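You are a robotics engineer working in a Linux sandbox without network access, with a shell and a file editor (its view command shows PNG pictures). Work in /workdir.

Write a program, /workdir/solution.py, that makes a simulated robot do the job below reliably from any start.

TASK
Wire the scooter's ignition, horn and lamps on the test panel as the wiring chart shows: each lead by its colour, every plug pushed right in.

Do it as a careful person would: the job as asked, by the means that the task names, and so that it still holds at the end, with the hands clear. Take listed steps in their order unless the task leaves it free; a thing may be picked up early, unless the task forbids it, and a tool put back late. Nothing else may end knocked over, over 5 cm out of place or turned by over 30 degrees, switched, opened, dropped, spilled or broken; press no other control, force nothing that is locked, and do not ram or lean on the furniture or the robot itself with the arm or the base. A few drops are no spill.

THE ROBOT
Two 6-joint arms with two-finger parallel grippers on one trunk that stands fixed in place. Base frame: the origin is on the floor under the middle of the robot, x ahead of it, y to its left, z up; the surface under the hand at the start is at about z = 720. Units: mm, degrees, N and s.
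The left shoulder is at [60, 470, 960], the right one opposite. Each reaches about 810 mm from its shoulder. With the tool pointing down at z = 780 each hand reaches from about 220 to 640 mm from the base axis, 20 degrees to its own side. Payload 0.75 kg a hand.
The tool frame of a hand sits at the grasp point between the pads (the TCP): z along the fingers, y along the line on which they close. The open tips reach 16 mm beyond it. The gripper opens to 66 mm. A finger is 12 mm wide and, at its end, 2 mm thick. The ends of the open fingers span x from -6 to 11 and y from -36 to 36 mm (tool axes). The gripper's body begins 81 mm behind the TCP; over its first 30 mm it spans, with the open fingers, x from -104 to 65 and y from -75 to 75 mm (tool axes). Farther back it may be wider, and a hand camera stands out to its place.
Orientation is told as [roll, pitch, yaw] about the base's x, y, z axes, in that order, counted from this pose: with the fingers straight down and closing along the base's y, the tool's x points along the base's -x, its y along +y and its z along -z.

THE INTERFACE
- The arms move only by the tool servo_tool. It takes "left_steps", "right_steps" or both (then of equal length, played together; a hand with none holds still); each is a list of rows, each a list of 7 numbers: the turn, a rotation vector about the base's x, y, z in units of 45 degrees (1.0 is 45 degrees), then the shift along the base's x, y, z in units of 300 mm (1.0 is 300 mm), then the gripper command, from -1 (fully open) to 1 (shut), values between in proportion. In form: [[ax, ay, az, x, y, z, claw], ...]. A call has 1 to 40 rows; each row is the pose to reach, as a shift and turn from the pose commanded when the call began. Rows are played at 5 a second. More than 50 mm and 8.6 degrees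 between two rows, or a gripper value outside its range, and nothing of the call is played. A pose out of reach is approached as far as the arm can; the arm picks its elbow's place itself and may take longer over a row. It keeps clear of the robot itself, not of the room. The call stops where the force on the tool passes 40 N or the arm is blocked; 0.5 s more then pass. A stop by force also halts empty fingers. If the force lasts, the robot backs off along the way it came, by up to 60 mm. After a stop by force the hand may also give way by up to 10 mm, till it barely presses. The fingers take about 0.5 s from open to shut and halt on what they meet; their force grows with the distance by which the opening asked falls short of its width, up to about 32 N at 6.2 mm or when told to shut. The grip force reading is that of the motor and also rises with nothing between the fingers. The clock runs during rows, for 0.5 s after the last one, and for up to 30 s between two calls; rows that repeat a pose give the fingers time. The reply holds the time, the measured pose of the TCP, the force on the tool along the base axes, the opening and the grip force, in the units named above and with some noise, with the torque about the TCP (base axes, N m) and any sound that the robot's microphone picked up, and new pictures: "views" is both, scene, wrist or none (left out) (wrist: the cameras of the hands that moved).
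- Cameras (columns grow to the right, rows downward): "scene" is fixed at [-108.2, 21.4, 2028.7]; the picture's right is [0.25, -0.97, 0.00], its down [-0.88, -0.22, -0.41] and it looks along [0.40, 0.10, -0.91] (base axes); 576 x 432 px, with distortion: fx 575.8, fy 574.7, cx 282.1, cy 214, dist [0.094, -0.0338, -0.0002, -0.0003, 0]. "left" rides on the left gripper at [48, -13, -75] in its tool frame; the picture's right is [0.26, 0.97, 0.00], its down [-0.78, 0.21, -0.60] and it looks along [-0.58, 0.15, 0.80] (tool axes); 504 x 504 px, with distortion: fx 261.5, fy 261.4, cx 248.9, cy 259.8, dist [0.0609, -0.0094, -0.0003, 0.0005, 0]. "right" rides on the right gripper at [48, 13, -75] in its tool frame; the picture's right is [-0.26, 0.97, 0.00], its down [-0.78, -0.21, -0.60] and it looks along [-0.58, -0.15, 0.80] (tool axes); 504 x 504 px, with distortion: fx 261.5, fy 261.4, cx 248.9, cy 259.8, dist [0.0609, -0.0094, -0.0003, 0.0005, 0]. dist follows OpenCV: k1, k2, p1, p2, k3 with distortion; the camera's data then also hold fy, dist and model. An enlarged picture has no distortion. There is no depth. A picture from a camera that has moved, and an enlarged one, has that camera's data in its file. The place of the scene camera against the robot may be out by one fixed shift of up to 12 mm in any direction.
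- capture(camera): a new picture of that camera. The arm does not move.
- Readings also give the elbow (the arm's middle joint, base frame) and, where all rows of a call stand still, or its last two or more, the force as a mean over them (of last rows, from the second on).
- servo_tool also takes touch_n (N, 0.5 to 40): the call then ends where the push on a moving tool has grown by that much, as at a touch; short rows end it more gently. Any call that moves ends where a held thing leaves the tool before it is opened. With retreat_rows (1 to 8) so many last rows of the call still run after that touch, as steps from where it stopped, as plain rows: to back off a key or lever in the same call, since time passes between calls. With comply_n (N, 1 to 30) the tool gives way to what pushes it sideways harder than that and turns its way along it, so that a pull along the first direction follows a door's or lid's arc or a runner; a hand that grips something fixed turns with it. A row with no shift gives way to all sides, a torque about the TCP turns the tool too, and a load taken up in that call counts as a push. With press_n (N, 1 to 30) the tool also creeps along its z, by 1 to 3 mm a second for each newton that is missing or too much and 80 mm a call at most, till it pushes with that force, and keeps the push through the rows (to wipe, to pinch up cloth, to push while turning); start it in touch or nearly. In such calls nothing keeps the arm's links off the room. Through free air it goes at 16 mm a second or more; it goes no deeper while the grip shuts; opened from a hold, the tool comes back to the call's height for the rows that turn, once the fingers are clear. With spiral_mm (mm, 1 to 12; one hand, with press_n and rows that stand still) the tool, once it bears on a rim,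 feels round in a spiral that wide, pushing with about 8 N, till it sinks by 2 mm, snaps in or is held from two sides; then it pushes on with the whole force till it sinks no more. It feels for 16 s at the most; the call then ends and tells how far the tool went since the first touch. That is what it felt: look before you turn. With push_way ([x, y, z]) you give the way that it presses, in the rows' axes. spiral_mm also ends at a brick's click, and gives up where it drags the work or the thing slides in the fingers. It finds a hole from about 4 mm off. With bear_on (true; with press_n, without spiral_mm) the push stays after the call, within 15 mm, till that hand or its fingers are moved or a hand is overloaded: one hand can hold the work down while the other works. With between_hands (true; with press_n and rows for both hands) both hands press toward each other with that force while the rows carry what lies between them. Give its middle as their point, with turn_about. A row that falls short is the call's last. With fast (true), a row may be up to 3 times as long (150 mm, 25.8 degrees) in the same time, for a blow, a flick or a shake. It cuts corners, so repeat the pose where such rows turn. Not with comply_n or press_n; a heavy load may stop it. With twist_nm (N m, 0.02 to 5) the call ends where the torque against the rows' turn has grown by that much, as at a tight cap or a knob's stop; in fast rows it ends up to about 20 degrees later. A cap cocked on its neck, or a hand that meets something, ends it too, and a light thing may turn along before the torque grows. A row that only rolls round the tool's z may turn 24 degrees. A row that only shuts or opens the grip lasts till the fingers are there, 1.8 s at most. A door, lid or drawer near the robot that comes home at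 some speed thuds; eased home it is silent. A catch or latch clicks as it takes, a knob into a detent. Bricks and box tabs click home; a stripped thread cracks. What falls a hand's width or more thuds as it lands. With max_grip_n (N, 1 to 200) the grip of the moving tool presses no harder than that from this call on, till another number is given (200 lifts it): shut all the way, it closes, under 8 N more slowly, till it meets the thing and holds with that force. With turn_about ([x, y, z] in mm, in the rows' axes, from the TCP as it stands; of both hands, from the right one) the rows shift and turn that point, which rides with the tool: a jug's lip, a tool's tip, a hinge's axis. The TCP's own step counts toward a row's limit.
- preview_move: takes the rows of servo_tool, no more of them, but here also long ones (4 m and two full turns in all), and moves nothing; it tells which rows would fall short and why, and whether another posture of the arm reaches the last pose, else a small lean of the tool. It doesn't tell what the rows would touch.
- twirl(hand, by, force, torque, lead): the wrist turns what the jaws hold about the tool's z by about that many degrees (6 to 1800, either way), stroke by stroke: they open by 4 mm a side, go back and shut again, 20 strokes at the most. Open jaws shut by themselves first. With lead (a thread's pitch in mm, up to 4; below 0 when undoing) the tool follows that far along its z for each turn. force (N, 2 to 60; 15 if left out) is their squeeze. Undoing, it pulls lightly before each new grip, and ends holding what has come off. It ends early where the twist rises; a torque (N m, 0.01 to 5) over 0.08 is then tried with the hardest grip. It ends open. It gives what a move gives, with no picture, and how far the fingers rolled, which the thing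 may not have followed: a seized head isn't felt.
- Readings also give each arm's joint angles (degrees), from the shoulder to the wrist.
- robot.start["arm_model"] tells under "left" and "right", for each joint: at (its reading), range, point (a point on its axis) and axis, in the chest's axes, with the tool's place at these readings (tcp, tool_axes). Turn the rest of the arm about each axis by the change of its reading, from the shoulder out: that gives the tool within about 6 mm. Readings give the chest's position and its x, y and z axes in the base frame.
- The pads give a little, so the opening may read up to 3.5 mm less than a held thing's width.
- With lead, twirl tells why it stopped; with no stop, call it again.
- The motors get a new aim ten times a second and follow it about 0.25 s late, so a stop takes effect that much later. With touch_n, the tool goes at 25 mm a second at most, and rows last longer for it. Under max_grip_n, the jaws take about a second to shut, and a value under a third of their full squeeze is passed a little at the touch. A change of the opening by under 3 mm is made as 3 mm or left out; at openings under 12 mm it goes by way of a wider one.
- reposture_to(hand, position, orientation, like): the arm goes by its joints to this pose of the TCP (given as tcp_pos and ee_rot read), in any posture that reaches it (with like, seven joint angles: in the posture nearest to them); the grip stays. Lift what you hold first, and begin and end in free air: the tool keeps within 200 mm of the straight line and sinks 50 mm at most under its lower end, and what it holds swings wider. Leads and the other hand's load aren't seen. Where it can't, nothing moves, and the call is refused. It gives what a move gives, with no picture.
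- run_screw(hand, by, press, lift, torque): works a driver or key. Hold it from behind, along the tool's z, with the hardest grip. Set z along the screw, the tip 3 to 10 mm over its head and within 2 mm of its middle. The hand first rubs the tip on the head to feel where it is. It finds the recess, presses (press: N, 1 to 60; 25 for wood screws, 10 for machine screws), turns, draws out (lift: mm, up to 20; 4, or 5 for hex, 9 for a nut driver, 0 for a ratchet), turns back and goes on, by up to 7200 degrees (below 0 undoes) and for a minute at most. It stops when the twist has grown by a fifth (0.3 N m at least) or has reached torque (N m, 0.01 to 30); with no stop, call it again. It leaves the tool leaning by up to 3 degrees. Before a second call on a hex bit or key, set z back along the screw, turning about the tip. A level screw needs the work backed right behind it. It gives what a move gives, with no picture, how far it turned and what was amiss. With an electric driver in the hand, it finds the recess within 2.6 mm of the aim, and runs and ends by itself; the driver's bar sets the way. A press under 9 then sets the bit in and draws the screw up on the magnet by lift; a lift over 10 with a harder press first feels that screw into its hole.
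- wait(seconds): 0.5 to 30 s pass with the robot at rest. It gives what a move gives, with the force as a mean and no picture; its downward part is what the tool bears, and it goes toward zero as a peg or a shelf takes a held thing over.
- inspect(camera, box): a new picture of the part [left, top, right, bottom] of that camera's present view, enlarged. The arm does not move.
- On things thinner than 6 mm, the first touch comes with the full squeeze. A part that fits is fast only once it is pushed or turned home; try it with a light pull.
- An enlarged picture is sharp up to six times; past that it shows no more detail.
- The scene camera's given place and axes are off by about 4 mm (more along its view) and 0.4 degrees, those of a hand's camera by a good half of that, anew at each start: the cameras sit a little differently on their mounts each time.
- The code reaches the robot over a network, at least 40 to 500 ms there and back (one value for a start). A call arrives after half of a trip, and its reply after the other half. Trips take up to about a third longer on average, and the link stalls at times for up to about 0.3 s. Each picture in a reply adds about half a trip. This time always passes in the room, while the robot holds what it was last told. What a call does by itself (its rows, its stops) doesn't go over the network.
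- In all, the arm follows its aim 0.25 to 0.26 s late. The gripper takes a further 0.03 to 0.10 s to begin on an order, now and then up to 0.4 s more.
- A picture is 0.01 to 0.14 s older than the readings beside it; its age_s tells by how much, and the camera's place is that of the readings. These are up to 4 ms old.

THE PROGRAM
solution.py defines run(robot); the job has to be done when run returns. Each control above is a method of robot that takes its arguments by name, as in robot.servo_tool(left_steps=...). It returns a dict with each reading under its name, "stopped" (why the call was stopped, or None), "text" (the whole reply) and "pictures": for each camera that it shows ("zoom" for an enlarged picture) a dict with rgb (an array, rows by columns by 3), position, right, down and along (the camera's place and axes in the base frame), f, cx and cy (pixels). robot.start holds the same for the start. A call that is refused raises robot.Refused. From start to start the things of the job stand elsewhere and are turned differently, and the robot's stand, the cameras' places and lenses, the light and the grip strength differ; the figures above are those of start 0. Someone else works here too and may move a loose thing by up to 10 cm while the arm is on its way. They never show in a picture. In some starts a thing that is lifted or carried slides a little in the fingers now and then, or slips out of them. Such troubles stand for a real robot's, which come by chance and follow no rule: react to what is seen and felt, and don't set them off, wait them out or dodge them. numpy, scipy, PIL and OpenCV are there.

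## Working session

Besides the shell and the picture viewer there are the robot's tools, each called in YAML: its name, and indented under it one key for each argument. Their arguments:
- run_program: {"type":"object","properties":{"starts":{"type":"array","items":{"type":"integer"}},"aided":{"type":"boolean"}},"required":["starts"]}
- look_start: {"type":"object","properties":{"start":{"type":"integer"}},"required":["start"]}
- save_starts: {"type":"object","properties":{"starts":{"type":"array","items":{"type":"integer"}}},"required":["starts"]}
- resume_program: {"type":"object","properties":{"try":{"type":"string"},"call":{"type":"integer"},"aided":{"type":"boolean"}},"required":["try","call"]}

Start 0 reads:
clock: 0.0
left_tcp_pos: [330.5, 420.8, 1038.5]
left_ee_rot: [0.1, 0.7, 0.0]
left_ft_force: [0.2, -0.2, -0.4]
left_ft_torque: [0.0, -0.01, 0.0]
left_finger_gap: 66.0
left_grasp_force: 0.0
left_joint angles: [10.3, -15.2, 0.0, 110.4, 0.0, 85.6, 10.2]
left_elbow: [39.0, 474.1, 1265.1]
right_tcp_pos: [288.5, 0.5, 996.3]
right_ee_rot: [-0.8, 0.4, 0.3]
right_ft_force: [0.2, 0.4, 0.4]
right_ft_torque: [0.02, -0.03, -0.03]
right_finger_gap: 66.0
right_grasp_force: 0.1
right_joint angles: [64.1, 37.0, 0.0, 46.8, 0.1, 97.1, 63.7]
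right_elbow: [159.9, -265.2, 1164.1]
chest position: [-0.0, 0.0, 959.9]
chest axes: [[1.0, -0.0002, 0.0], [0.0002, 1.0, 0.0], [0.0, 0.0, 1.0]]
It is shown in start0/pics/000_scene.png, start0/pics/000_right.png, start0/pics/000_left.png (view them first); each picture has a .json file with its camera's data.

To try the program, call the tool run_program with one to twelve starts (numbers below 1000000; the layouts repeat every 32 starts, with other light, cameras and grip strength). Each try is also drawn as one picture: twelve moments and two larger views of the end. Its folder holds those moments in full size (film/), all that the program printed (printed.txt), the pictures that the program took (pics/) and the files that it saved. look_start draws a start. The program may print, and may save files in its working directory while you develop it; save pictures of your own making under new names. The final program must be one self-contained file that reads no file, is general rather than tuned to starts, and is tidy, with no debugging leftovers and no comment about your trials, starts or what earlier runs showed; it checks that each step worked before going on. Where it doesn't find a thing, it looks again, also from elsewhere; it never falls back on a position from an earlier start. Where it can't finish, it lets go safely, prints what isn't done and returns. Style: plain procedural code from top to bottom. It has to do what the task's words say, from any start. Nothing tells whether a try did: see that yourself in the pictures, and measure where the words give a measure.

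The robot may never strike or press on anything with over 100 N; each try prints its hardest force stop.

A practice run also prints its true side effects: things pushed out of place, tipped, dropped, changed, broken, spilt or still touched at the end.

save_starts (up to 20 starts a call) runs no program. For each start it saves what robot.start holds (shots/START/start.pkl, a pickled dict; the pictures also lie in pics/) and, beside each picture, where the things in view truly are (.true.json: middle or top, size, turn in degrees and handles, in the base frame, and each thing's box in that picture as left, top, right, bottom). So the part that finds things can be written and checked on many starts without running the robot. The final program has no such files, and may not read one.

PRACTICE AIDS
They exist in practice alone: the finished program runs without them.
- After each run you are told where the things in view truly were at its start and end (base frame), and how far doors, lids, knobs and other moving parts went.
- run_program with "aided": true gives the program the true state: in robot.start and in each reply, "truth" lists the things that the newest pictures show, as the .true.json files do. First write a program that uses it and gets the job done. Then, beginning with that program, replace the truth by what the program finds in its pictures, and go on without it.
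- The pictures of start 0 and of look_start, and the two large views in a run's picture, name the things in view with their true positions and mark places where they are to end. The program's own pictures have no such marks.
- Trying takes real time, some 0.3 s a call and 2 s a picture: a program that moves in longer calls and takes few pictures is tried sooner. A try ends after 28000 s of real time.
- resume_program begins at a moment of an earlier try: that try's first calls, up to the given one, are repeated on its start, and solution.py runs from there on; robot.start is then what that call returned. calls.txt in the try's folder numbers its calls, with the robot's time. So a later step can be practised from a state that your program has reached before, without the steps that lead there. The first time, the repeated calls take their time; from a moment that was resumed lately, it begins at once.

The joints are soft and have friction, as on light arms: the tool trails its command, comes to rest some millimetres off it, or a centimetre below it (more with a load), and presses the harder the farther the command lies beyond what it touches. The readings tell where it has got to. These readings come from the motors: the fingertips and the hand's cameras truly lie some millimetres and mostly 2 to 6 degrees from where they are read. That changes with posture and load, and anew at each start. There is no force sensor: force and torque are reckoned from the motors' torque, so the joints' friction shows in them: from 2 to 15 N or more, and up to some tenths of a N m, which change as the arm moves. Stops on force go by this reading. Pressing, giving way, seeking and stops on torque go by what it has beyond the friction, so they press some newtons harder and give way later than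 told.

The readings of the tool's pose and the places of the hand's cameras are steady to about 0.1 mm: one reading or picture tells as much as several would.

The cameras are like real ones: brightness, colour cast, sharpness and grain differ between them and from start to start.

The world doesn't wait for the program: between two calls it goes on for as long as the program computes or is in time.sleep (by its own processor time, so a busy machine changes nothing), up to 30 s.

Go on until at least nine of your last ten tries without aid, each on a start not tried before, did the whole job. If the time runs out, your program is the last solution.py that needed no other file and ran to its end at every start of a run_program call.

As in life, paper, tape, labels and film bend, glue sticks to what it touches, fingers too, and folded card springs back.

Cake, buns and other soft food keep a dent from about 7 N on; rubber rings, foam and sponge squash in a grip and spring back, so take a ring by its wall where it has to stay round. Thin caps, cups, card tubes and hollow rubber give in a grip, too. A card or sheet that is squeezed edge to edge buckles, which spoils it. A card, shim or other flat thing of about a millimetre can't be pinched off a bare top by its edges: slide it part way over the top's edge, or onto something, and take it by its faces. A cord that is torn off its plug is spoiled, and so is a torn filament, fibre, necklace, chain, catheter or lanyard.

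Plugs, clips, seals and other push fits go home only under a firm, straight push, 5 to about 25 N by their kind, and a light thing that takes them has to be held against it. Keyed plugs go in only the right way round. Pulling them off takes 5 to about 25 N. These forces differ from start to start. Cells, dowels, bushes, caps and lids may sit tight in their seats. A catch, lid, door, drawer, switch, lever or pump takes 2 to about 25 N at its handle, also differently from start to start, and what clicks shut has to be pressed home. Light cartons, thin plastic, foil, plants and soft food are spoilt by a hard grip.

```bash
cd /workdir; ls -laR . | head -50; cat start0/pics/*.json; nproc; free -g; python3 -V
```

```text
.:
total 16
drwxr-xr-x  4 agent agent 4096 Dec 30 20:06 .
drwxr-xr-x 22 root  root  4096 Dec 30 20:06 ..
drwxr-xr-x  2 agent agent 4096 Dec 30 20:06 pics
drwxr-xr-x  3 agent agent 4096 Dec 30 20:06 start0

./pics:
total 8
drwxr-xr-x 2 agent agent 4096 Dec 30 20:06 .
drwxr-xr-x 4 agent agent 4096 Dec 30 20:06 ..

./start0:
total 12
drwxr-xr-x 3 agent agent 4096 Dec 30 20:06 .
drwxr-xr-x 4 agent agent 4096 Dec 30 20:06 ..
drwxr-xr-x 2 agent agent 4096 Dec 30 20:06 pics

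./start0/pics:
total 1116
drwxr-xr-x 2 agent agent   4096 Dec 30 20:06 .
drwxr-xr-x 3 agent agent   4096 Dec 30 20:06 ..
-rw-r--r-- 1 agent agent    274 Jan  1  1970 000_left.json
-rw-r--r-- 1 agent agent 360984 Jan  1  1970 000_left.png
-rw-r--r-- 1 agent agent    275 Jan  1  1970 000_right.json
-rw-r--r-- 1 agent agent 401871 Jan  1  1970 000_right.png
-rw-r--r-- 1 agent agent    273 Jan  1  1970 000_scene.json
-rw-r--r-- 1 agent agent 351640 Jan  1  1970 000_scene.png
{"position": [284.3, 408.4, 1114.5], "right": [-0.2569, 0.9664, 0.005], "down": [0.7832, 0.2052, 0.5869], "along": [0.5662, 0.1547, -0.8097], "f": 261.5, "cx": 248.9, "cy": 259.8, "fy": 261.4, "dist": [0.0609, -0.0094, -0.0003, 0.0005, 0], "model": "radial", "age_s": 0.053}{"position": [241.3, 14.9, 1071.4], "right": [0.2492, 0.9683, -0.0161], "down": [0.782, -0.1913, 0.5933], "along": [0.5714, -0.1605, -0.8049], "f": 261.5, "cx": 248.9, "cy": 259.8, "fy": 261.4, "dist": [0.0609, -0.0094, -0.0003, 0.0005, 0], "model": "radial", "age_s": 0.038}{"position": [-108.2, 21.4, 2028.7], "right": [0.2451, -0.9695, 0.0], "down": [-0.8843, -0.2235, -0.41], "along": [0.3975, 0.1005, -0.9121], "f": 575.8, "cx": 282.1, "cy": 214.0, "fy": 574.7, "dist": [0.094, -0.0338, -0.0002, -0.0003, 0], "model": "radial", "age_s": 0.047}2
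               total        used        free      shared  buff/cache   available
Mem:               3           0           3           0           0           3
Swap:              0           0           0
Python 3.13.15
```

View /workdir/start0/pics/000_scene.png

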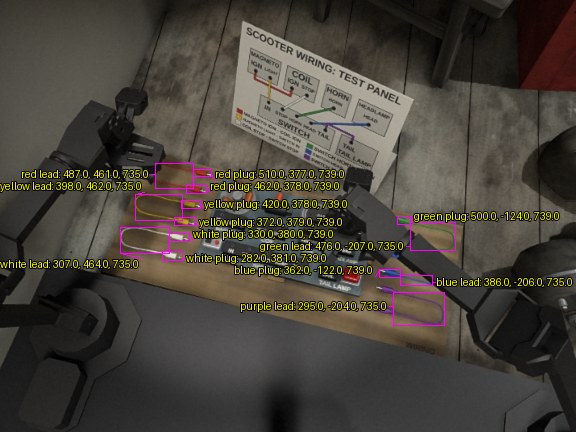

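View /workdir/start0/pics/000_right.png

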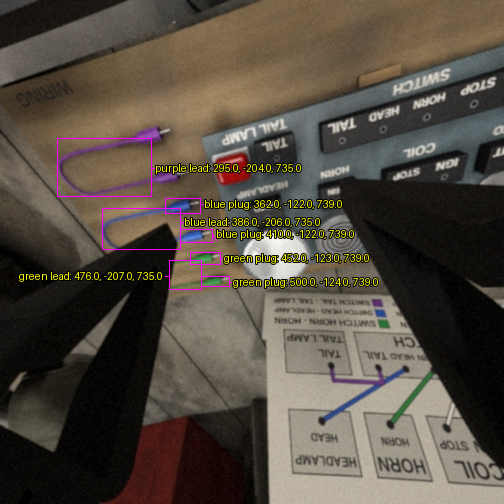

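View /workdir/start0/pics/000_left.png

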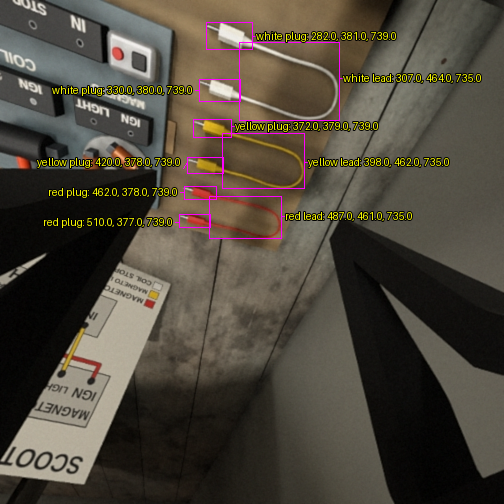

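save_starts:
  starts: [0,1,2,3,4,5,6,7,8,9,10,11,12,13,14,15]

```text
shots/0: start.pkl, pics/000_scene.true.json, pics/000_right.true.json, pics/000_left.true.json
shots/1: start.pkl, pics/000_scene.true.json, pics/000_right.true.json, pics/000_left.true.json
shots/2: start.pkl, pics/000_scene.true.json, pics/000_right.true.json, pics/000_left.true.json
shots/3: start.pkl, pics/000_scene.true.json, pics/000_right.true.json, pics/000_left.true.json
shots/4: start.pkl, pics/000_scene.true.json, pics/000_right.true.json, pics/000_left.true.json
shots/5: start.pkl, pics/000_scene.true.json, pics/000_right.true.json, pics/000_left.true.json
shots/6: start.pkl, pics/000_scene.true.json, pics/000_right.true.json, pics/000_left.true.json
shots/7: start.pkl, pics/000_scene.true.json, pics/000_right.true.json, pics/000_left.true.json
shots/8: start.pkl, pics/000_scene.true.json, pics/000_right.true.json, pics/000_left.true.json
shots/9: start.pkl, pics/000_scene.true.json, pics/000_right.true.json, pics/000_left.true.json
shots/10: start.pkl, pics/000_scene.true.json, pics/000_right.true.json, pics/000_left.true.json
shots/11: start.pkl, pics/000_scene.true.json, pics/000_right.true.json, pics/000_left.true.json
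shots/12: start.pkl, pics/000_scene.true.json, pics/000_right.true.json, pics/000_left.true.json
shots/13: start.pkl, pics/000_scene.true.json, pics/000_right.true.json, pics/000_left.true.json
shots/14: start.pkl, pics/000_scene.true.json, pics/000_right.true.json, pics/000_left.true.json
shots/15: start.pkl, pics/000_scene.true.json, pics/000_right.true.json, pics/000_left.true.json
```

look_start:
  start: 1

```text
clock: 0.0
left_tcp_pos: [321.5, 310.3, 993.8]
left_ee_rot: [0.4, 0.6, -0.1]
left_ft_force: [-0.3, -0.1, 0.1]
left_ft_torque: [-0.01, 0.02, 0.01]
left_finger_gap: 65.9
left_grasp_force: 0.0
left_joint angles: [31.5, -7.9, 0.0, 111.8, 0.0, 76.9, 31.3]
left_elbow: [75.1, 461.0, 1264.9]
right_tcp_pos: [287.8, -18.8, 1047.6]
right_ee_rot: [-0.8, 0.4, 0.2]
right_ft_force: [-0.4, 1.2, 0.7]
right_ft_torque: [-0.02, 0.03, 0.0]
right_finger_gap: 65.9
right_grasp_force: 0.1
right_joint angles: [63.2, 34.2, 0.0, 41.7, 0.1, 105.0, 62.9]
right_elbow: [158.0, -276.2, 1174.8]
chest position: [-0.0, -0.1, 959.9]
chest axes: [[1.0, -0.0002, 0.0], [0.0002, 1.0, 0.0], [0.0, 0.0, 1.0]]
pictures: runs/002_start1/pics/000_scene.png, runs/002_start1/pics/000_right.png, runs/002_start1/pics/000_left.png
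```

```bash
cd /workdir; ls shots/0 shots/0/pics; cat shots/0/pics/000_scene.true.json; echo; python3 -c "
import pickle
d=pickle.load(open('shots/0/start.pkl','rb'))
for k,v in d.items():
    if k=='pictures':
        for c,p in v.items(): print(c,{a:(b if a!='rgb' else b.shape) for a,b in p.items()})
    else: print(k,repr(v))
"; pip list 2>/dev/null
```

```text
shots/0:
pics
start.pkl

shots/0/pics:
000_left.json
000_left.png
000_left.true.json
000_right.json
000_right.png
000_right.true.json
000_scene.json
000_scene.png
000_scene.true.json
{"time_s": 0.0, "things": [{"name": "red lead", "centre": [487.0, 461.0, 735.0], "corners": [[510.0, 399.0, 739.0], [507.0, 507.0, 734.0], [472.0, 504.0, 734.0], [462.0, 400.0, 739.0]], "top_z": 739.0, "box": [155, 163, 193, 188]}, {"name": "red plug", "centre": [462.0, 378.0, 739.0], "size": [14.0, 14.0, 49.0], "yaw": -1.0, "tilt": 90, "foot_top_z": [731.0, 746.0], "box": [186, 185, 206, 193]}, {"name": "red plug", "centre": [510.0, 377.0, 739.0], "size": [14.0, 14.0, 49.0], "yaw": -1.0, "tilt": 90, "foot_top_z": [731.0, 746.0], "box": [193, 169, 211, 176]}, {"name": "yellow lead", "centre": [398.0, 462.0, 735.0], "corners": [[420.0, 401.0, 739.0], [416.0, 507.0, 734.0], [382.0, 506.0, 734.0], [372.0, 402.0, 739.0]], "top_z": 739.0, "box": [135, 194, 182, 220]}, {"name": "yellow plug", "centre": [372.0, 379.0, 739.0], "size": [14.0, 14.0, 49.0], "yaw": -1.0, "tilt": 90, "foot_top_z": [731.0, 746.0], "box": [174, 217, 195, 225]}, {"name": "yellow plug", "centre": [420.0, 378.0, 739.0], "size": [14.0, 14.0, 49.0], "yaw": -1.0, "tilt": 90, "foot_top_z": [731.0, 746.0], "box": [181, 200, 200, 208]}, {"name": "white lead", "centre": [307.0, 464.0, 735.0], "corners": [[330.0, 403.0, 739.0], [322.0, 510.0, 734.0], [290.0, 509.0, 734.0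], [282.0, 403.0, 739.0]], "top_z": 739.0, "box": [120, 227, 169, 253]}, {"name": "white plug", "centre": [282.0, 381.0, 739.0], "size": [14.0, 14.0, 49.0], "yaw": -1.0, "tilt": 90, "foot_top_z": [731.0, 746.0], "box": [162, 251, 182, 260]}, {"name": "white plug", "centre": [330.0, 380.0, 739.0], "size": [14.0, 14.0, 49.0], "yaw": -1.0, "tilt": 90, "foot_top_z": [731.0, 746.0], "box": [169, 233, 189, 241]}, {"name": "green lead", "centre": [476.0, -207.0, 735.0], "corners": [[496.0, -250.0, 734.0], [500.0, -146.0, 739.0], [452.0, -146.0, 739.0], [458.0, -250.0, 734.0]], "top_z": 739.0, "box": [410, 222, 455, 250]}, {"name": "green plug", "centre": [452.0, -123.0, 739.0], "size": [14.0, 14.0, 49.0], "yaw": -1.0, "tilt": 90, "foot_top_z": [731.0, 746.0]}, {"name": "green plug", "centre": [500.0, -124.0, 739.0], "size": [14.0, 14.0, 49.0], "yaw": -1.0, "tilt": 90, "foot_top_z": [731.0, 746.0], "box": [397, 216, 410, 224]}, {"name": "blue lead", "centre": [386.0, -206.0, 735.0], "corners": [[403.0, -251.0, 734.0], [410.0, -145.0, 739.0], [362.0, -144.0, 739.0], [368.0, -250.0, 734.0]], "top_z": 739.0, "box": [400, 275, 432, 285]}, {"name": "blue plug", "centre": [362.0, -122.0, 739.0], "size": [14.0, 14.0, 49.0], "yaw": -1.0, "tilt": 90, "foot_top_z": [731.0, 746.0], "box": [379, 269, 400, 277]}, {"name": "blue plug", "centre": [410.0, -122.0, 739.0], "size": [14.0, 14.0, 49.0], "yaw": -1.0, "tilt": 90, "foot_top_z": [731.0, 746.0]}, {"name": "purple lead", "centre": [295.0, -204.0, 735.0], "corners": [[311.0, -248.0, 734.0], [320.0, -143.0, 739.0], [272.0, -143.0, 739.0], [276.0, -250.0, 734.0]], "top_z": 739.0, "box": [393, 292, 444, 325]}]}
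stopped None
text 'clock: 0.0\nleft_tcp_pos: [330.5, 420.8, 1038.5]\nleft_ee_rot: [0.1, 0.7, 0.0]\nleft_ft_force: [0.2, -0.2, -0.4]\nleft_ft_torque: [0.0, -0.01, 0.0]\nleft_finger_gap: 66.0\nleft_grasp_force: 0.0\nleft_joint angles: [10.3, -15.2, 0.0, 110.4, 0.0, 85.6, 10.2]\nleft_elbow: [39.0, 474.1, 1265.1]\nright_tcp_pos: [288.5, 0.5, 996.3]\nright_ee_rot: [-0.8, 0.4, 0.3]\nright_ft_force: [0.2, 0.4, 0.4]\nright_ft_torque: [0.02, -0.03, -0.03]\nright_finger_gap: 66.0\nright_grasp_force: 0.1\nright_joint angles: [64.1, 37.0, 0.0, 46.8, 0.1, 97.1, 63.7]\nright_elbow: [159.9, -265.2, 1164.1]\nchest position: [-0.0, 0.0, 959.9]\nchest axes: [[1.0, -0.0002, 0.0], [0.0002, 1.0, 0.0], [0.0, 0.0, 1.0]]'
clock 0.0
left_tcp_pos [330.5, 420.8, 1038.5]
left_ee_rot [0.1, 0.7, 0.0]
left_ft_force [0.2, -0.2, -0.4]
left_ft_torque [0.0, -0.01, 0.0]
left_finger_gap 66.0
left_grasp_force 0.0
left_joint angles [10.3, -15.2, 0.0, 110.4, 0.0, 85.6, 10.2]
left_elbow [39.0, 474.1, 1265.1]
right_tcp_pos [288.5, 0.5, 996.3]
right_ee_rot [-0.8, 0.4, 0.3]
right_ft_force [0.2, 0.4, 0.4]
right_ft_torque [0.02, -0.03, -0.03]
right_finger_gap 66.0
right_grasp_force 0.1
right_joint angles [64.1, 37.0, 0.0, 46.8, 0.1, 97.1, 63.7]
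right_elbow [159.9, -265.2, 1164.1]
chest position [-0.0, 0.0, 959.9]
chest axes [[1.0, -0.0002, 0.0], [0.0002, 1.0, 0.0], [0.0, 0.0, 1.0]]
scene {'position': array([-108.2,   21.4, 2028.7]), 'right': array([ 0.2451, -0.9695,  0.    ]), 'down': array([-0.8843, -0.2235, -0.41  ]), 'along': array([ 0.3975,  0.1005, -0.9121]), 'f': 575.8, 'cx': 282.1, 'cy': 214.0, 'fy': 574.7, 'dist': array([ 0.094 , -0.0338, -0.0002, -0.0003,  0.    ]), 'model': 'radial', 'age_s': 0.047, 'rgb': (432, 576, 3)}
right {'position': array([ 241.3,   14.9, 1071.4]), 'right': array([ 0.2492,  0.9683, -0.0161]), 'down': array([ 0.782 , -0.1913,  0.5933]), 'along': array([ 0.5714, -0.1605, -0.8049]), 'f': 261.5, 'cx': 248.9, 'cy': 259.8, 'fy': 261.4, 'dist': array([ 0.0609, -0.0094, -0.0003,  0.0005,  0.    ]), 'model': 'radial', 'age_s': 0.038, 'rgb': (504, 504, 3)}
left {'position': array([ 284.3,  408.4, 1114.5]), 'right': array([-0.2569,  0.9664,  0.005 ]), 'down': array([0.7832, 0.2052, 0.5869]), 'along': array([ 0.5662,  0.1547, -0.8097]), 'f': 261.5, 'cx': 248.9, 'cy': 259.8, 'fy': 261.4, 'dist': array([ 0.0609, -0.0094, -0.0003,  0.0005,  0.    ]), 'model': 'radial', 'age_s': 0.053, 'rgb': (504, 504, 3)}
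arm_model {'left': {'at': [10.26, -15.25, 0.0, 110.38, 0.03, 85.61, 10.22], 'range': [[-175.0, 175.0], [-104.0, 70.0], [0.0, 0.0], [2.0, 178.0], [-175.0, 175.0], [-105.0, 126.0], [-175.0, 175.0]], 'point': [[60.0, 470.0, -48.0], [60.0, 470.0, 0.0], [60.0, 470.0, 0.0], [38.9, 473.8, 305.1], [234.9, 438.3, 287.2], [332.9, 420.6, 278.3], [331.6, 420.8, 173.5]], 'axis': [[0.0, 0.0, -1.0], [0.1781, 0.984, 0.0], [0.0, 0.0, 0.0], [0.1781, 0.984, 0.0], [-0.9801, 0.1774, 0.0895], [0.1781, 0.984, -0.0005], [0.0129, -0.0019, 0.9999]], 'slides': [False, False, False, False, False, False, False], 'tcp': [330.4, 421.0, 78.5], 'tool_axes': [[-0.9999, -0.0001, 0.0121], [-0.0001, 1.0, 0.0019], [-0.0121, 0.0019, -0.9999]]}, 'right': {'at': [64.09, 37.01, 0.0, 46.83, 0.05, 97.11, 63.74], 'range': [[-175.0, 175.0], [-104.0, 70.0], [0.0, 0.0], [2.0, 178.0], [-175.0, 175.0], [-105.0, 126.0], [-175.0, 175.0]], 'point': [[60.0, -470.0, -48.0], [60.0, -470.0, 0.0], [60.0, -470.0, 0.0], [159.7, -264.8, 203.7], [246.6, -85.9, 225.2], [290.0, 3.5, 235.9], [289.1, 2.0, 131.1]], 'axis': [[0.0, 0.0, 1.0], [-0.8995, 0.4369, 0.0], [0.0, 0.0, 0.0], [-0.8995, 0.4369, 0.0], [0.4344, 0.8943, 0.1073], [-0.8995, 0.4368, 0.0009], [-0.0081, -0.0146, -0.9999]], 'slides': [False, False, False, False, False, False, False], 'tcp': [288.5, 0.6, 36.2], 'tool_axes': [[-1.0, -0.0055, 0.0074], [-0.0056, 0.9999, -0.0145], [-0.0073, -0.0146, -0.9999]]}}
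```

save_starts:
  starts: [16,17,18,19,20,21,22,23,24,25,26,27,28,29,30,31]

```text
shots/16: start.pkl, pics/000_scene.true.json, pics/000_right.true.json, pics/000_left.true.json
shots/17: start.pkl, pics/000_scene.true.json, pics/000_right.true.json, pics/000_left.true.json
shots/18: start.pkl, pics/000_scene.true.json, pics/000_right.true.json, pics/000_left.true.json
shots/19: start.pkl, pics/000_scene.true.json, pics/000_right.true.json, pics/000_left.true.json
shots/20: start.pkl, pics/000_scene.true.json, pics/000_right.true.json, pics/000_left.true.json
shots/21: start.pkl, pics/000_scene.true.json, pics/000_right.true.json, pics/000_left.true.json
shots/22: start.pkl, pics/000_scene.true.json, pics/000_right.true.json, pics/000_left.true.json
shots/23: start.pkl, pics/000_scene.true.json, pics/000_right.true.json, pics/000_left.true.json
shots/24: start.pkl, pics/000_scene.true.json, pics/000_right.true.json, pics/000_left.true.json
shots/25: start.pkl, pics/000_scene.true.json, pics/000_right.true.json, pics/000_left.true.json
shots/26: start.pkl, pics/000_scene.true.json, pics/000_right.true.json, pics/000_left.true.json
shots/27: start.pkl, pics/000_scene.true.json, pics/000_right.true.json, pics/000_left.true.json
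shots/28: start.pkl, pics/000_scene.true.json, pics/000_right.true.json, pics/000_left.true.json
shots/29: start.pkl, pics/000_scene.true.json, pics/000_right.true.json, pics/000_left.true.json
shots/30: start.pkl, pics/000_scene.true.json, pics/000_right.true.json, pics/000_left.true.json
shots/31: start.pkl, pics/000_scene.true.json, pics/000_right.true.json, pics/000_left.true.json
```

```bash
cd /workdir; mkdir -p tmp; python3 -c "
import pickle, numpy as np, cv2
for part in range(4):
    ims=[]
    for s in range(part*8,part*8+8):
        d=pickle.load(open(f'shots/{s}/start.pkl','rb'))
        im=d['pictures']['scene']['rgb'][:,:,::-1].copy()
        cv2.putText(im,str(s),(5,25),0,0.8,(0,255,255),2)
        ims.append(im)
    ims.append(ims[0]*0)
    cv2.imwrite(f'tmp/m{part}.png',np.vstack([np.hstack(ims[i:i+3]) for i in (0,3,6)]))
"; python3 -c "import scipy,cv2,PIL,numpy;print(scipy.__version__,cv2.__version__,PIL.__version__,numpy.__version__)"; fc-list | head; find / -name "*.ttf" 2>/dev/null | head
```

```text
1.16.1 4.12.0 12.3.0 2.3.5
```

View /workdir/tmp/m0.png

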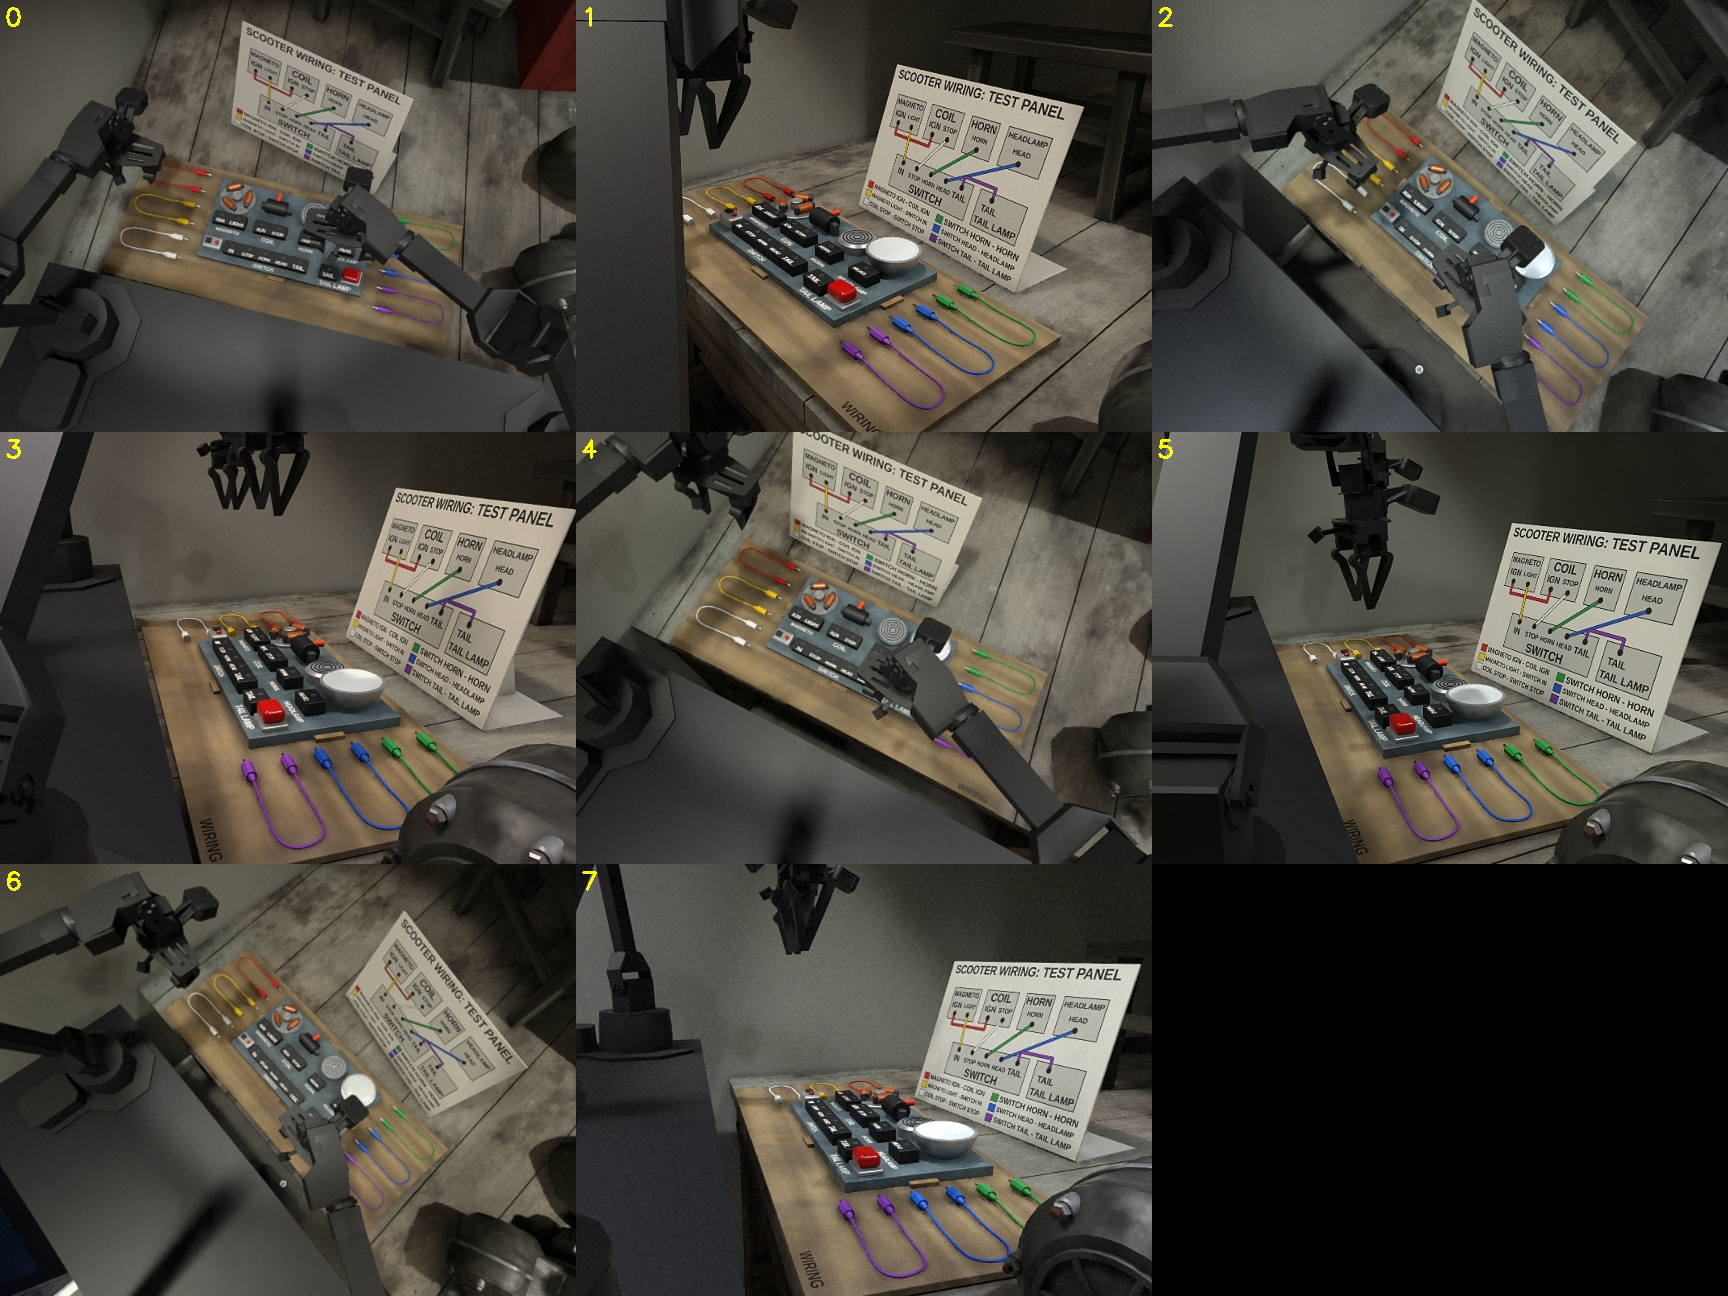

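```bash
cd /workdir; python3 -c "
import json,glob,pickle,numpy as np
for s in range(32):
    seen={}
    for c in ('scene','left','right'):
        for t in json.load(open(f'shots/{s}/pics/000_{c}.true.json'))['things']:
            seen[(t['name'],tuple(t['centre']))]=t
    d=pickle.load(open(f'shots/{s}/start.pkl','rb'))
    print(s,'L',d['left_tcp_pos'],'R',d['right_tcp_pos'],'sh',d['arm_model']['left']['point'][1],d['chest position'],'cam',d['pictures']['scene']['position'],d['pictures']['scene']['f'],d['pictures']['left']['f'])
    print('    ',' '.join(f\"{k[0][:3]}{[int(x) for x in k[1]]}{t.get('yaw')}\" for k,t in sorted(seen.items()) if 'plug' in k[0]))
    o=set(k[0] for k in seen if 'plug' not in k[0] and 'lead' not in k[0])
    if o: print(o)
"
```

```text
0 L [330.5, 420.8, 1038.5] R [288.5, 0.5, 996.3] sh [60.0, 470.0, 0.0] [-0.0, 0.0, 959.9] cam [-108.2   21.4 2028.7] 575.8 261.5
     blu[362, -122, 739]-1.0 blu[410, -122, 739]-1.0 gre[452, -123, 739]-1.0 gre[500, -124, 739]-1.0 red[462, 378, 739]-1.0 red[510, 377, 739]-1.0 whi[282, 381, 739]-1.0 whi[330, 380, 739]-1.0 yel[372, 379, 739]-1.0 yel[420, 378, 739]-1.0
1 L [321.5, 310.3, 993.8] R [287.8, -18.8, 1047.6] sh [60.0, 470.0, 0.0] [-0.0, -0.1, 959.9] cam [  65.8 -570.7 1216.3] 556.6 261.5
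     blu[520, -104, 739]1.0 blu[568, -104, 739]1.0 gre[610, -103, 739]1.0 gre[658, -102, 739]1.0 red[604, 398, 739]1.0 red[652, 399, 739]1.0 whi[424, 396, 739]1.0 whi[472, 396, 739]1.0 yel[514, 397, 739]1.0 yel[562, 397, 739]1.0
2 L [387.5, 305.2, 979.1] R [351.8, -15.5, 995.3] sh [60.0, 470.0, 0.0] [-0.0, 0.1, 960.2] cam [ 240.1  -48.  1737.5] 455.6 261.5
     blu[467, -159, 739]1.0 blu[515, -159, 739]1.0 gre[557, -159, 739]1.0 gre[605, -158, 739]1.0 red[553, 342, 739]1.0 red[601, 343, 739]1.0 whi[373, 341, 739]1.0 whi[421, 341, 739]1.0 yel[463, 342, 739]1.0 yel[511, 342, 739]1.0
3 L [377.5, 317.1, 992.7] R [351.7, -29.0, 1027.1] sh [60.0, 470.0, 0.0] [0.1, -0.1, 960.0] cam [ 141.8 -717.2 1096.2] 566.1 261.5
     blu[365, -168, 739]0.0 blu[413, -169, 739]0.0 gre[455, -169, 739]0.0 gre[503, -169, 739]0.0 red[459, 332, 739]0.0 red[507, 332, 739]0.0 whi[279, 333, 739]0.0 whi[327, 333, 739]0.0 yel[369, 333, 739]0.0 yel[417, 332, 739]0.0
4 L [423.0, 390.8, 1074.7] R [287.2, -2.8, 950.3] sh [60.0, 470.0, 0.0] [0.0, -0.0, 960.1] cam [  75.7  -33.3 1712.2] 450.1 261.5
     blu[406, -114, 739]0.0 blu[454, -114, 739]0.0 gre[496, -114, 739]0.0 gre[544, -114, 739]0.0 red[499, 387, 739]0.0 red[547, 387, 739]0.0 whi[319, 388, 739]0.0 whi[367, 388, 739]0.0 yel[409, 387, 739]0.0 yel[457, 387, 739]0.0
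5 L [405.5, 432.5, 995.7] R [287.0, 4.5, 950.0] sh [60.0, 470.0, 0.0] [-0.1, -0.1, 960.0] cam [ 111.  -728.8 1105.8] 570.0 261.5
     blu[363, -119, 739]1.0 blu[411, -118, 739]1.0 gre[453, -118, 739]1.0 gre[501, -117, 739]1.0 red[448, 383, 739]1.0 red[496, 384, 739]1.0 whi[268, 381, 739]1.0 whi[316, 382, 739]1.0 yel[358, 382, 739]1.0 yel[406, 383, 739]1.0
6 L [303.5, 431.3, 1067.9] R [287.8, 8.4, 950.4] sh [60.0, 470.0, 0.0] [-0.1, -0.2, 960.0] cam [ 193.6  -11.2 1725.1] 373.3 261.5
     blu[422, -68, 739]1.0 blu[470, -67, 739]1.0 gre[512, -67, 739]1.0 gre[560, -66, 739]1.0 red[507, 434, 739]1.0 red[555, 435, 739]1.0 whi[327, 432, 739]1.0 whi[375, 432, 739]1.0 yel[417, 433, 739]1.0 yel[465, 434, 739]1.0
7 L [344.7, 322.0, 1039.1] R [288.4, -7.5, 1043.0] sh [60.0, 470.0, 0.0] [0.0, 0.1, 959.9] cam [ 152.  -686.5 1039.4] 551.3 261.5
     blu[404, -116, 739]0.0 blu[452, -116, 739]0.0 gre[494, -116, 739]0.0 gre[542, -116, 739]0.0 red[496, 385, 739]0.0 red[544, 385, 739]0.0 whi[316, 385, 739]0.0 whi[364, 385, 739]0.0 yel[406, 385, 739]0.0 yel[454, 385, 739]0.0
8 L [394.1, 403.5, 979.5] R [287.7, 13.6, 972.6] sh [60.0, 470.0, 0.0] [-0.1, 0.1, 960.0] cam [-136.7  114.6 2040.1] 575.8 261.5
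     blu[357, -143, 739]-1.0 blu[405, -143, 739]-1.0 gre[447, -144, 739]-1.0 gre[495, -145, 739]-1.0 red[456, 357, 739]-1.0 red[504, 356, 739]-1.0 whi[276, 360, 739]-1.0 whi[324, 359, 739]-1.0 yel[366, 358, 739]-1.0 yel[414, 358, 739]-1.0
9 L [367.8, 255.9, 1067.1] R [351.9, -16.7, 982.0] sh [60.0, 470.0, 0.0] [0.2, -0.2, 960.0] cam [  57.9 -598.4 1233.2] 524.1 261.5
     blu[461, -159, 739]1.0 blu[509, -158, 739]1.0 gre[551, -158, 739]1.0 gre[599, -157, 739]1.0 red[547, 343, 739]1.0 red[595, 344, 739]1.0 whi[367, 341, 739]1.0 whi[415, 342, 739]1.0 yel[457, 342, 739]1.0 yel[505, 343, 739]1.0
10 L [339.4, 453.0, 1049.8] R [285.2, 40.9, 949.8] sh [60.0, 470.0, 0.0] [0.0, -0.1, 960.1] cam [ 333.8 -665.5 1207.2] 527.7 261.5
     blu[414, -76, 739]0.0 blu[462, -77, 739]0.0 gre[504, -77, 739]0.0 gre[552, -78, 739]0.0 red[509, 424, 739]0.0 red[557, 423, 739]0.0 whi[329, 425, 739]0.0 whi[377, 425, 739]0.0 yel[419, 424, 739]0.0 yel[467, 424, 739]0.0
11 L [419.8, 358.3, 1077.1] R [286.8, -26.4, 1014.9] sh [60.0, 470.0, 0.0] [-0.0, -0.0, 960.0] cam [  37.8 -653.8 1217.4] 575.8 261.5
     blu[415, -151, 739]0.0 blu[463, -151, 739]0.0 gre[505, -151, 739]0.0 gre[553, -151, 739]0.0 red[507, 350, 739]0.0 red[555, 350, 739]0.0 whi[327, 350, 739]0.0 whi[375, 350, 739]0.0 yel[417, 350, 739]0.0 yel[465, 350, 739]0.0
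12 L [410.3, 421.1, 1051.3] R [288.4, -2.2, 1056.3] sh [60.0, 470.0, 0.0] [0.1, 0.1, 959.8] cam [ -44.4  -52.5 2053.3] 575.8 261.5
     blu[365, -151, 739]0.0 blu[413, -151, 739]0.0 gre[455, -151, 739]0.0 gre[503, -151, 739]0.0 red[457, 351, 739]0.0 red[505, 351, 739]0.0 whi[277, 351, 739]0.0 whi[325, 351, 739]0.0 yel[367, 351, 739]0.0 yel[415, 350, 739]0.0
13 L [373.5, 308.3, 1030.9] R [279.8, -68.6, 1035.5] sh [60.0, 470.0, 0.0] [0.1, -0.1, 960.1] cam [ 136.1 -662.5 1033.9] 553.7 261.5
     blu[520, -154, 739]1.0 blu[568, -153, 739]1.0 gre[610, -153, 739]1.0 gre[658, -152, 739]1.0 red[604, 348, 739]1.0 red[652, 349, 739]1.0 whi[424, 345, 739]1.0 whi[472, 346, 739]1.0 yel[514, 347, 739]1.0 yel[562, 348, 739]1.0
14 L [371.2, 437.9, 1023.6] R [287.2, 5.9, 950.3] sh [60.0, 470.0, 0.0] [-0.0, 0.0, 960.0] cam [-191.5 -457.2 1239.9] 534.2 261.5
     blu[369, -106, 739]1.0 blu[417, -105, 739]1.0 gre[459, -105, 739]1.0 gre[507, -104, 739]1.0 red[452, 396, 739]1.0 red[500, 397, 739]1.0 whi[272, 393, 739]1.0 whi[320, 394, 739]1.0 yel[362, 395, 739]1.0 yel[410, 396, 739]1.0
15 L [369.8, 386.1, 1080.4] R [287.8, -2.5, 1006.2] sh [60.0, 470.0, 0.0] [-0.0, -0.0, 959.8] cam [ 146.4 -673.5 1215.8] 575.8 261.5
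     blu[408, -141, 739]-1.0 blu[456, -142, 739]-1.0 gre[498, -142, 739]-1.0 gre[546, -143, 739]-1.0 red[508, 358, 739]-1.0 red[556, 358, 739]-1.0 whi[328, 362, 739]-1.0 whi[376, 361, 739]-1.0 yel[418, 360, 739]-1.0 yel[466, 359, 739]-1.0
16 L [428.1, 280.6, 987.3] R [287.5, -24.9, 1045.2] sh [60.0, 470.0, 0.0] [0.0, -0.1, 960.0] cam [  33.7 -569.9 1233.1] 544.4 261.5
     blu[466, -163, 739]0.0 blu[514, -163, 739]0.0 gre[556, -162, 739]0.0 gre[604, -162, 739]0.0 red[556, 339, 739]0.0 red[604, 339, 739]0.0 whi[376, 338, 739]0.0 whi[424, 338, 739]0.0 yel[466, 338, 739]0.0 yel[514, 338, 739]0.0
17 L [357.1, 216.5, 1058.8] R [339.2, -92.2, 999.4] sh [60.0, 470.0, 0.0] [-0.0, -0.0, 960.0] cam [ 129.8 -673.  1212.1] 515.2 261.5
     blu[463, -204, 739]0.0 blu[511, -204, 739]0.0 gre[553, -203, 739]0.0 gre[601, -203, 739]0.0 red[552, 298, 739]0.0 red[600, 298, 739]0.0 whi[372, 297, 739]0.0 whi[420, 297, 739]0.0 yel[462, 297, 739]0.0 yel[510, 297, 739]0.0
18 L [397.2, 444.6, 1056.5] R [287.2, 18.7, 950.2] sh [60.0, 470.0, 0.0] [0.1, 0.3, 960.1] cam [ 179.6 -656.3 1117.2] 514.4 261.5
     blu[414, -109, 739]0.0 blu[462, -109, 739]0.0 gre[504, -109, 739]0.0 gre[552, -109, 739]0.0 red[503, 392, 739]0.0 red[551, 392, 739]0.0 whi[323, 391, 739]0.0 whi[371, 392, 739]0.0 yel[413, 392, 739]0.0 yel[461, 392, 739]0.0
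19 L [391.5, 445.2, 1011.6] R [286.1, 25.9, 949.8] sh [60.0, 470.0, 0.0] [-0.0, -0.1, 960.0] cam [ 207.9 -659.7 1038.6] 547.7 261.5
     blu[415, -82, 739]0.0 blu[463, -81, 739]0.0 gre[505, -81, 739]0.0 gre[553, -81, 739]0.0 red[504, 420, 739]0.0 red[552, 420, 739]0.0 whi[324, 419, 739]0.0 whi[372, 419, 739]0.0 yel[414, 419, 739]0.0 yel[462, 420, 739]0.0
20 L [422.0, 315.1, 1064.5] R [287.6, -2.1, 992.3] sh [60.0, 470.0, 0.0] [0.0, -0.0, 960.1] cam [ 137.2 -647.1 1179.5] 508.2 261.5
     blu[458, -144, 739]0.0 blu[506, -144, 739]0.0 gre[548, -144, 739]0.0 gre[596, -144, 739]0.0 red[550, 357, 739]0.0 red[598, 357, 739]0.0 whi[370, 357, 739]0.0 whi[418, 357, 739]0.0 yel[460, 357, 739]0.0 yel[508, 357, 739]0.0
21 L [403.8, 392.1, 1065.8] R [283.8, -49.2, 1040.4] sh [60.0, 470.0, 0.0] [-0.1, 0.2, 960.1] cam [  81.2 -589.9 1190.5] 520.2 261.5
     blu[468, -123, 739]0.0 blu[516, -123, 739]0.0 gre[558, -123, 739]0.0 gre[606, -123, 739]0.0 red[559, 378, 739]0.0 red[607, 378, 739]0.0 whi[379, 378, 739]0.0 whi[427, 378, 739]0.0 yel[469, 378, 739]0.0 yel[517, 378, 739]0.0
22 L [323.7, 395.7, 1009.1] R [287.9, 8.8, 1034.6] sh [60.0, 470.0, 0.0] [-0.0, -0.1, 960.0] cam [  87.7 -605.8 1223.7] 504.2 261.5
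     blu[406, -122, 739]0.0 blu[454, -122, 739]0.0 gre[496, -123, 739]0.0 gre[544, -123, 739]0.0 red[500, 378, 739]0.0 red[548, 378, 739]0.0 whi[320, 379, 739]0.0 whi[368, 379, 739]0.0 yel[410, 379, 739]0.0 yel[458, 379, 739]0.0
23 L [279.1, 401.3, 1068.4] R [282.8, 51.8, 949.6] sh [60.0, 470.0, 0.0] [0.2, -0.1, 960.0] cam [ 235.7 -705.  1151.3] 548.0 261.5
     blu[359, -87, 739]0.0 blu[407, -87, 739]0.0 gre[449, -87, 739]0.0 gre[497, -87, 739]0.0 red[449, 414, 739]0.0 red[497, 414, 739]0.0 whi[269, 413, 739]0.0 whi[317, 413, 739]0.0 yel[359, 414, 739]0.0 yel[407, 414, 739]0.0
24 L [399.0, 290.3, 1053.7] R [350.1, -37.0, 1001.5] sh [60.0, 470.0, 0.0] [0.1, -0.1, 959.9] cam [-268.4 -356.1 1207.2] 476.4 261.5
     blu[411, -177, 739]0.0 blu[459, -177, 739]0.0 gre[501, -177, 739]0.0 gre[549, -177, 739]0.0 red[504, 324, 739]0.0 red[552, 324, 739]0.0 whi[324, 325, 739]0.0 whi[372, 325, 739]0.0 yel[414, 324, 739]0.0 yel[462, 324, 739]0.0
25 L [340.0, 243.1, 1053.1] R [281.6, -63.8, 1080.7] sh [60.0, 470.0, 0.0] [0.1, 0.0, 960.0] cam [ -39.3  291.1 2038.4] 575.8 261.5
     blu[408, -184, 739]0.0 blu[456, -184, 739]0.0 gre[498, -184, 739]0.0 gre[546, -183, 739]0.0 red[496, 317, 739]0.0 red[544, 318, 739]0.0 whi[316, 316, 739]0.0 whi[364, 317, 739]0.0 yel[406, 317, 739]0.0 yel[454, 317, 739]0.0
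26 L [357.0, 347.1, 1065.1] R [287.6, -12.2, 950.7] sh [60.0, 470.0, 0.0] [-0.1, -0.0, 960.1] cam [ 140.8 -661.8 1036.7] 532.7 261.5
     blu[415, -124, 739]0.0 blu[463, -123, 739]0.0 gre[505, -123, 739]0.0 gre[553, -123, 739]0.0 red[502, 378, 739]0.0 red[550, 378, 739]0.0 whi[322, 377, 739]0.0 whi[370, 377, 739]0.0 yel[412, 377, 739]0.0 yel[460, 378, 739]0.0
27 L [372.0, 324.4, 1057.4] R [348.6, -49.5, 1028.0] sh [60.0, 470.0, 0.0] [-0.0, -0.0, 960.2] cam [-390.  -745.5 1989.4] 575.8 261.5
     blu[466, -171, 739]1.0 blu[514, -170, 739]1.0 gre[556, -169, 739]1.0 gre[604, -169, 739]1.0 red[548, 332, 739]1.0 red[596, 332, 739]1.0 whi[368, 328, 739]1.0 whi[416, 329, 739]1.0 yel[458, 330, 739]1.0 yel[506, 331, 739]1.0
28 L [341.6, 241.0, 1058.0] R [287.7, -22.9, 1060.9] sh [60.0, 470.0, 0.0] [0.1, 0.1, 960.0] cam [ 142.  -690.  1146.1] 522.8 261.5
     blu[466, -166, 739]1.0 blu[514, -165, 739]0.0 gre[556, -165, 739]1.0 gre[604, -165, 739]0.0 red[553, 336, 739]1.0 red[601, 336, 739]0.0 whi[373, 335, 739]1.0 whi[421, 335, 739]0.0 yel[463, 335, 739]1.0 yel[511, 336, 739]0.0
29 L [365.9, 350.5, 996.2] R [288.1, -1.9, 995.4] sh [60.0, 470.0, 0.0] [0.1, -0.1, 960.0] cam [ 147.3   -5.4 1740.8] 418.1 261.5
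     blu[415, -134, 739]1.0 blu[463, -134, 739]1.0 gre[505, -133, 739]1.0 gre[553, -133, 739]1.0 red[500, 368, 739]1.0 red[548, 368, 739]1.0 whi[320, 365, 739]1.0 whi[368, 366, 739]1.0 yel[410, 367, 739]1.0 yel[458, 367, 739]1.0
30 L [381.9, 373.6, 1031.9] R [282.9, -55.1, 1033.3] sh [60.0, 470.0, 0.0] [0.1, -0.0, 959.9] cam [  72.4 -615.2 1153.3] 543.6 261.5
     blu[511, -144, 739]-1.0 blu[559, -145, 739]-1.0 gre[601, -146, 739]-1.0 gre[649, -146, 739]-1.0 red[609, 355, 739]-1.0 red[657, 355, 739]-1.0 whi[429, 358, 739]-1.0 whi[477, 357, 739]-1.0 yel[519, 357, 739]-1.0 yel[567, 356, 739]-1.0
31 L [361.8, 254.0, 1051.4] R [281.1, -63.8, 1055.2] sh [60.0, 470.0, 0.0] [0.1, -0.1, 960.0] cam [ 167.  -685.8 1086. ] 518.0 261.5
     blu[469, -166, 739]0.0 blu[517, -165, 739]0.0 gre[559, -165, 739]0.0 gre[607, -165, 739]0.0 red[558, 336, 739]0.0 red[606, 336, 739]0.0 whi[378, 335, 739]0.0 whi[426, 335, 739]0.0 yel[468, 335, 739]0.0 yel[516, 336, 739]0.0
```

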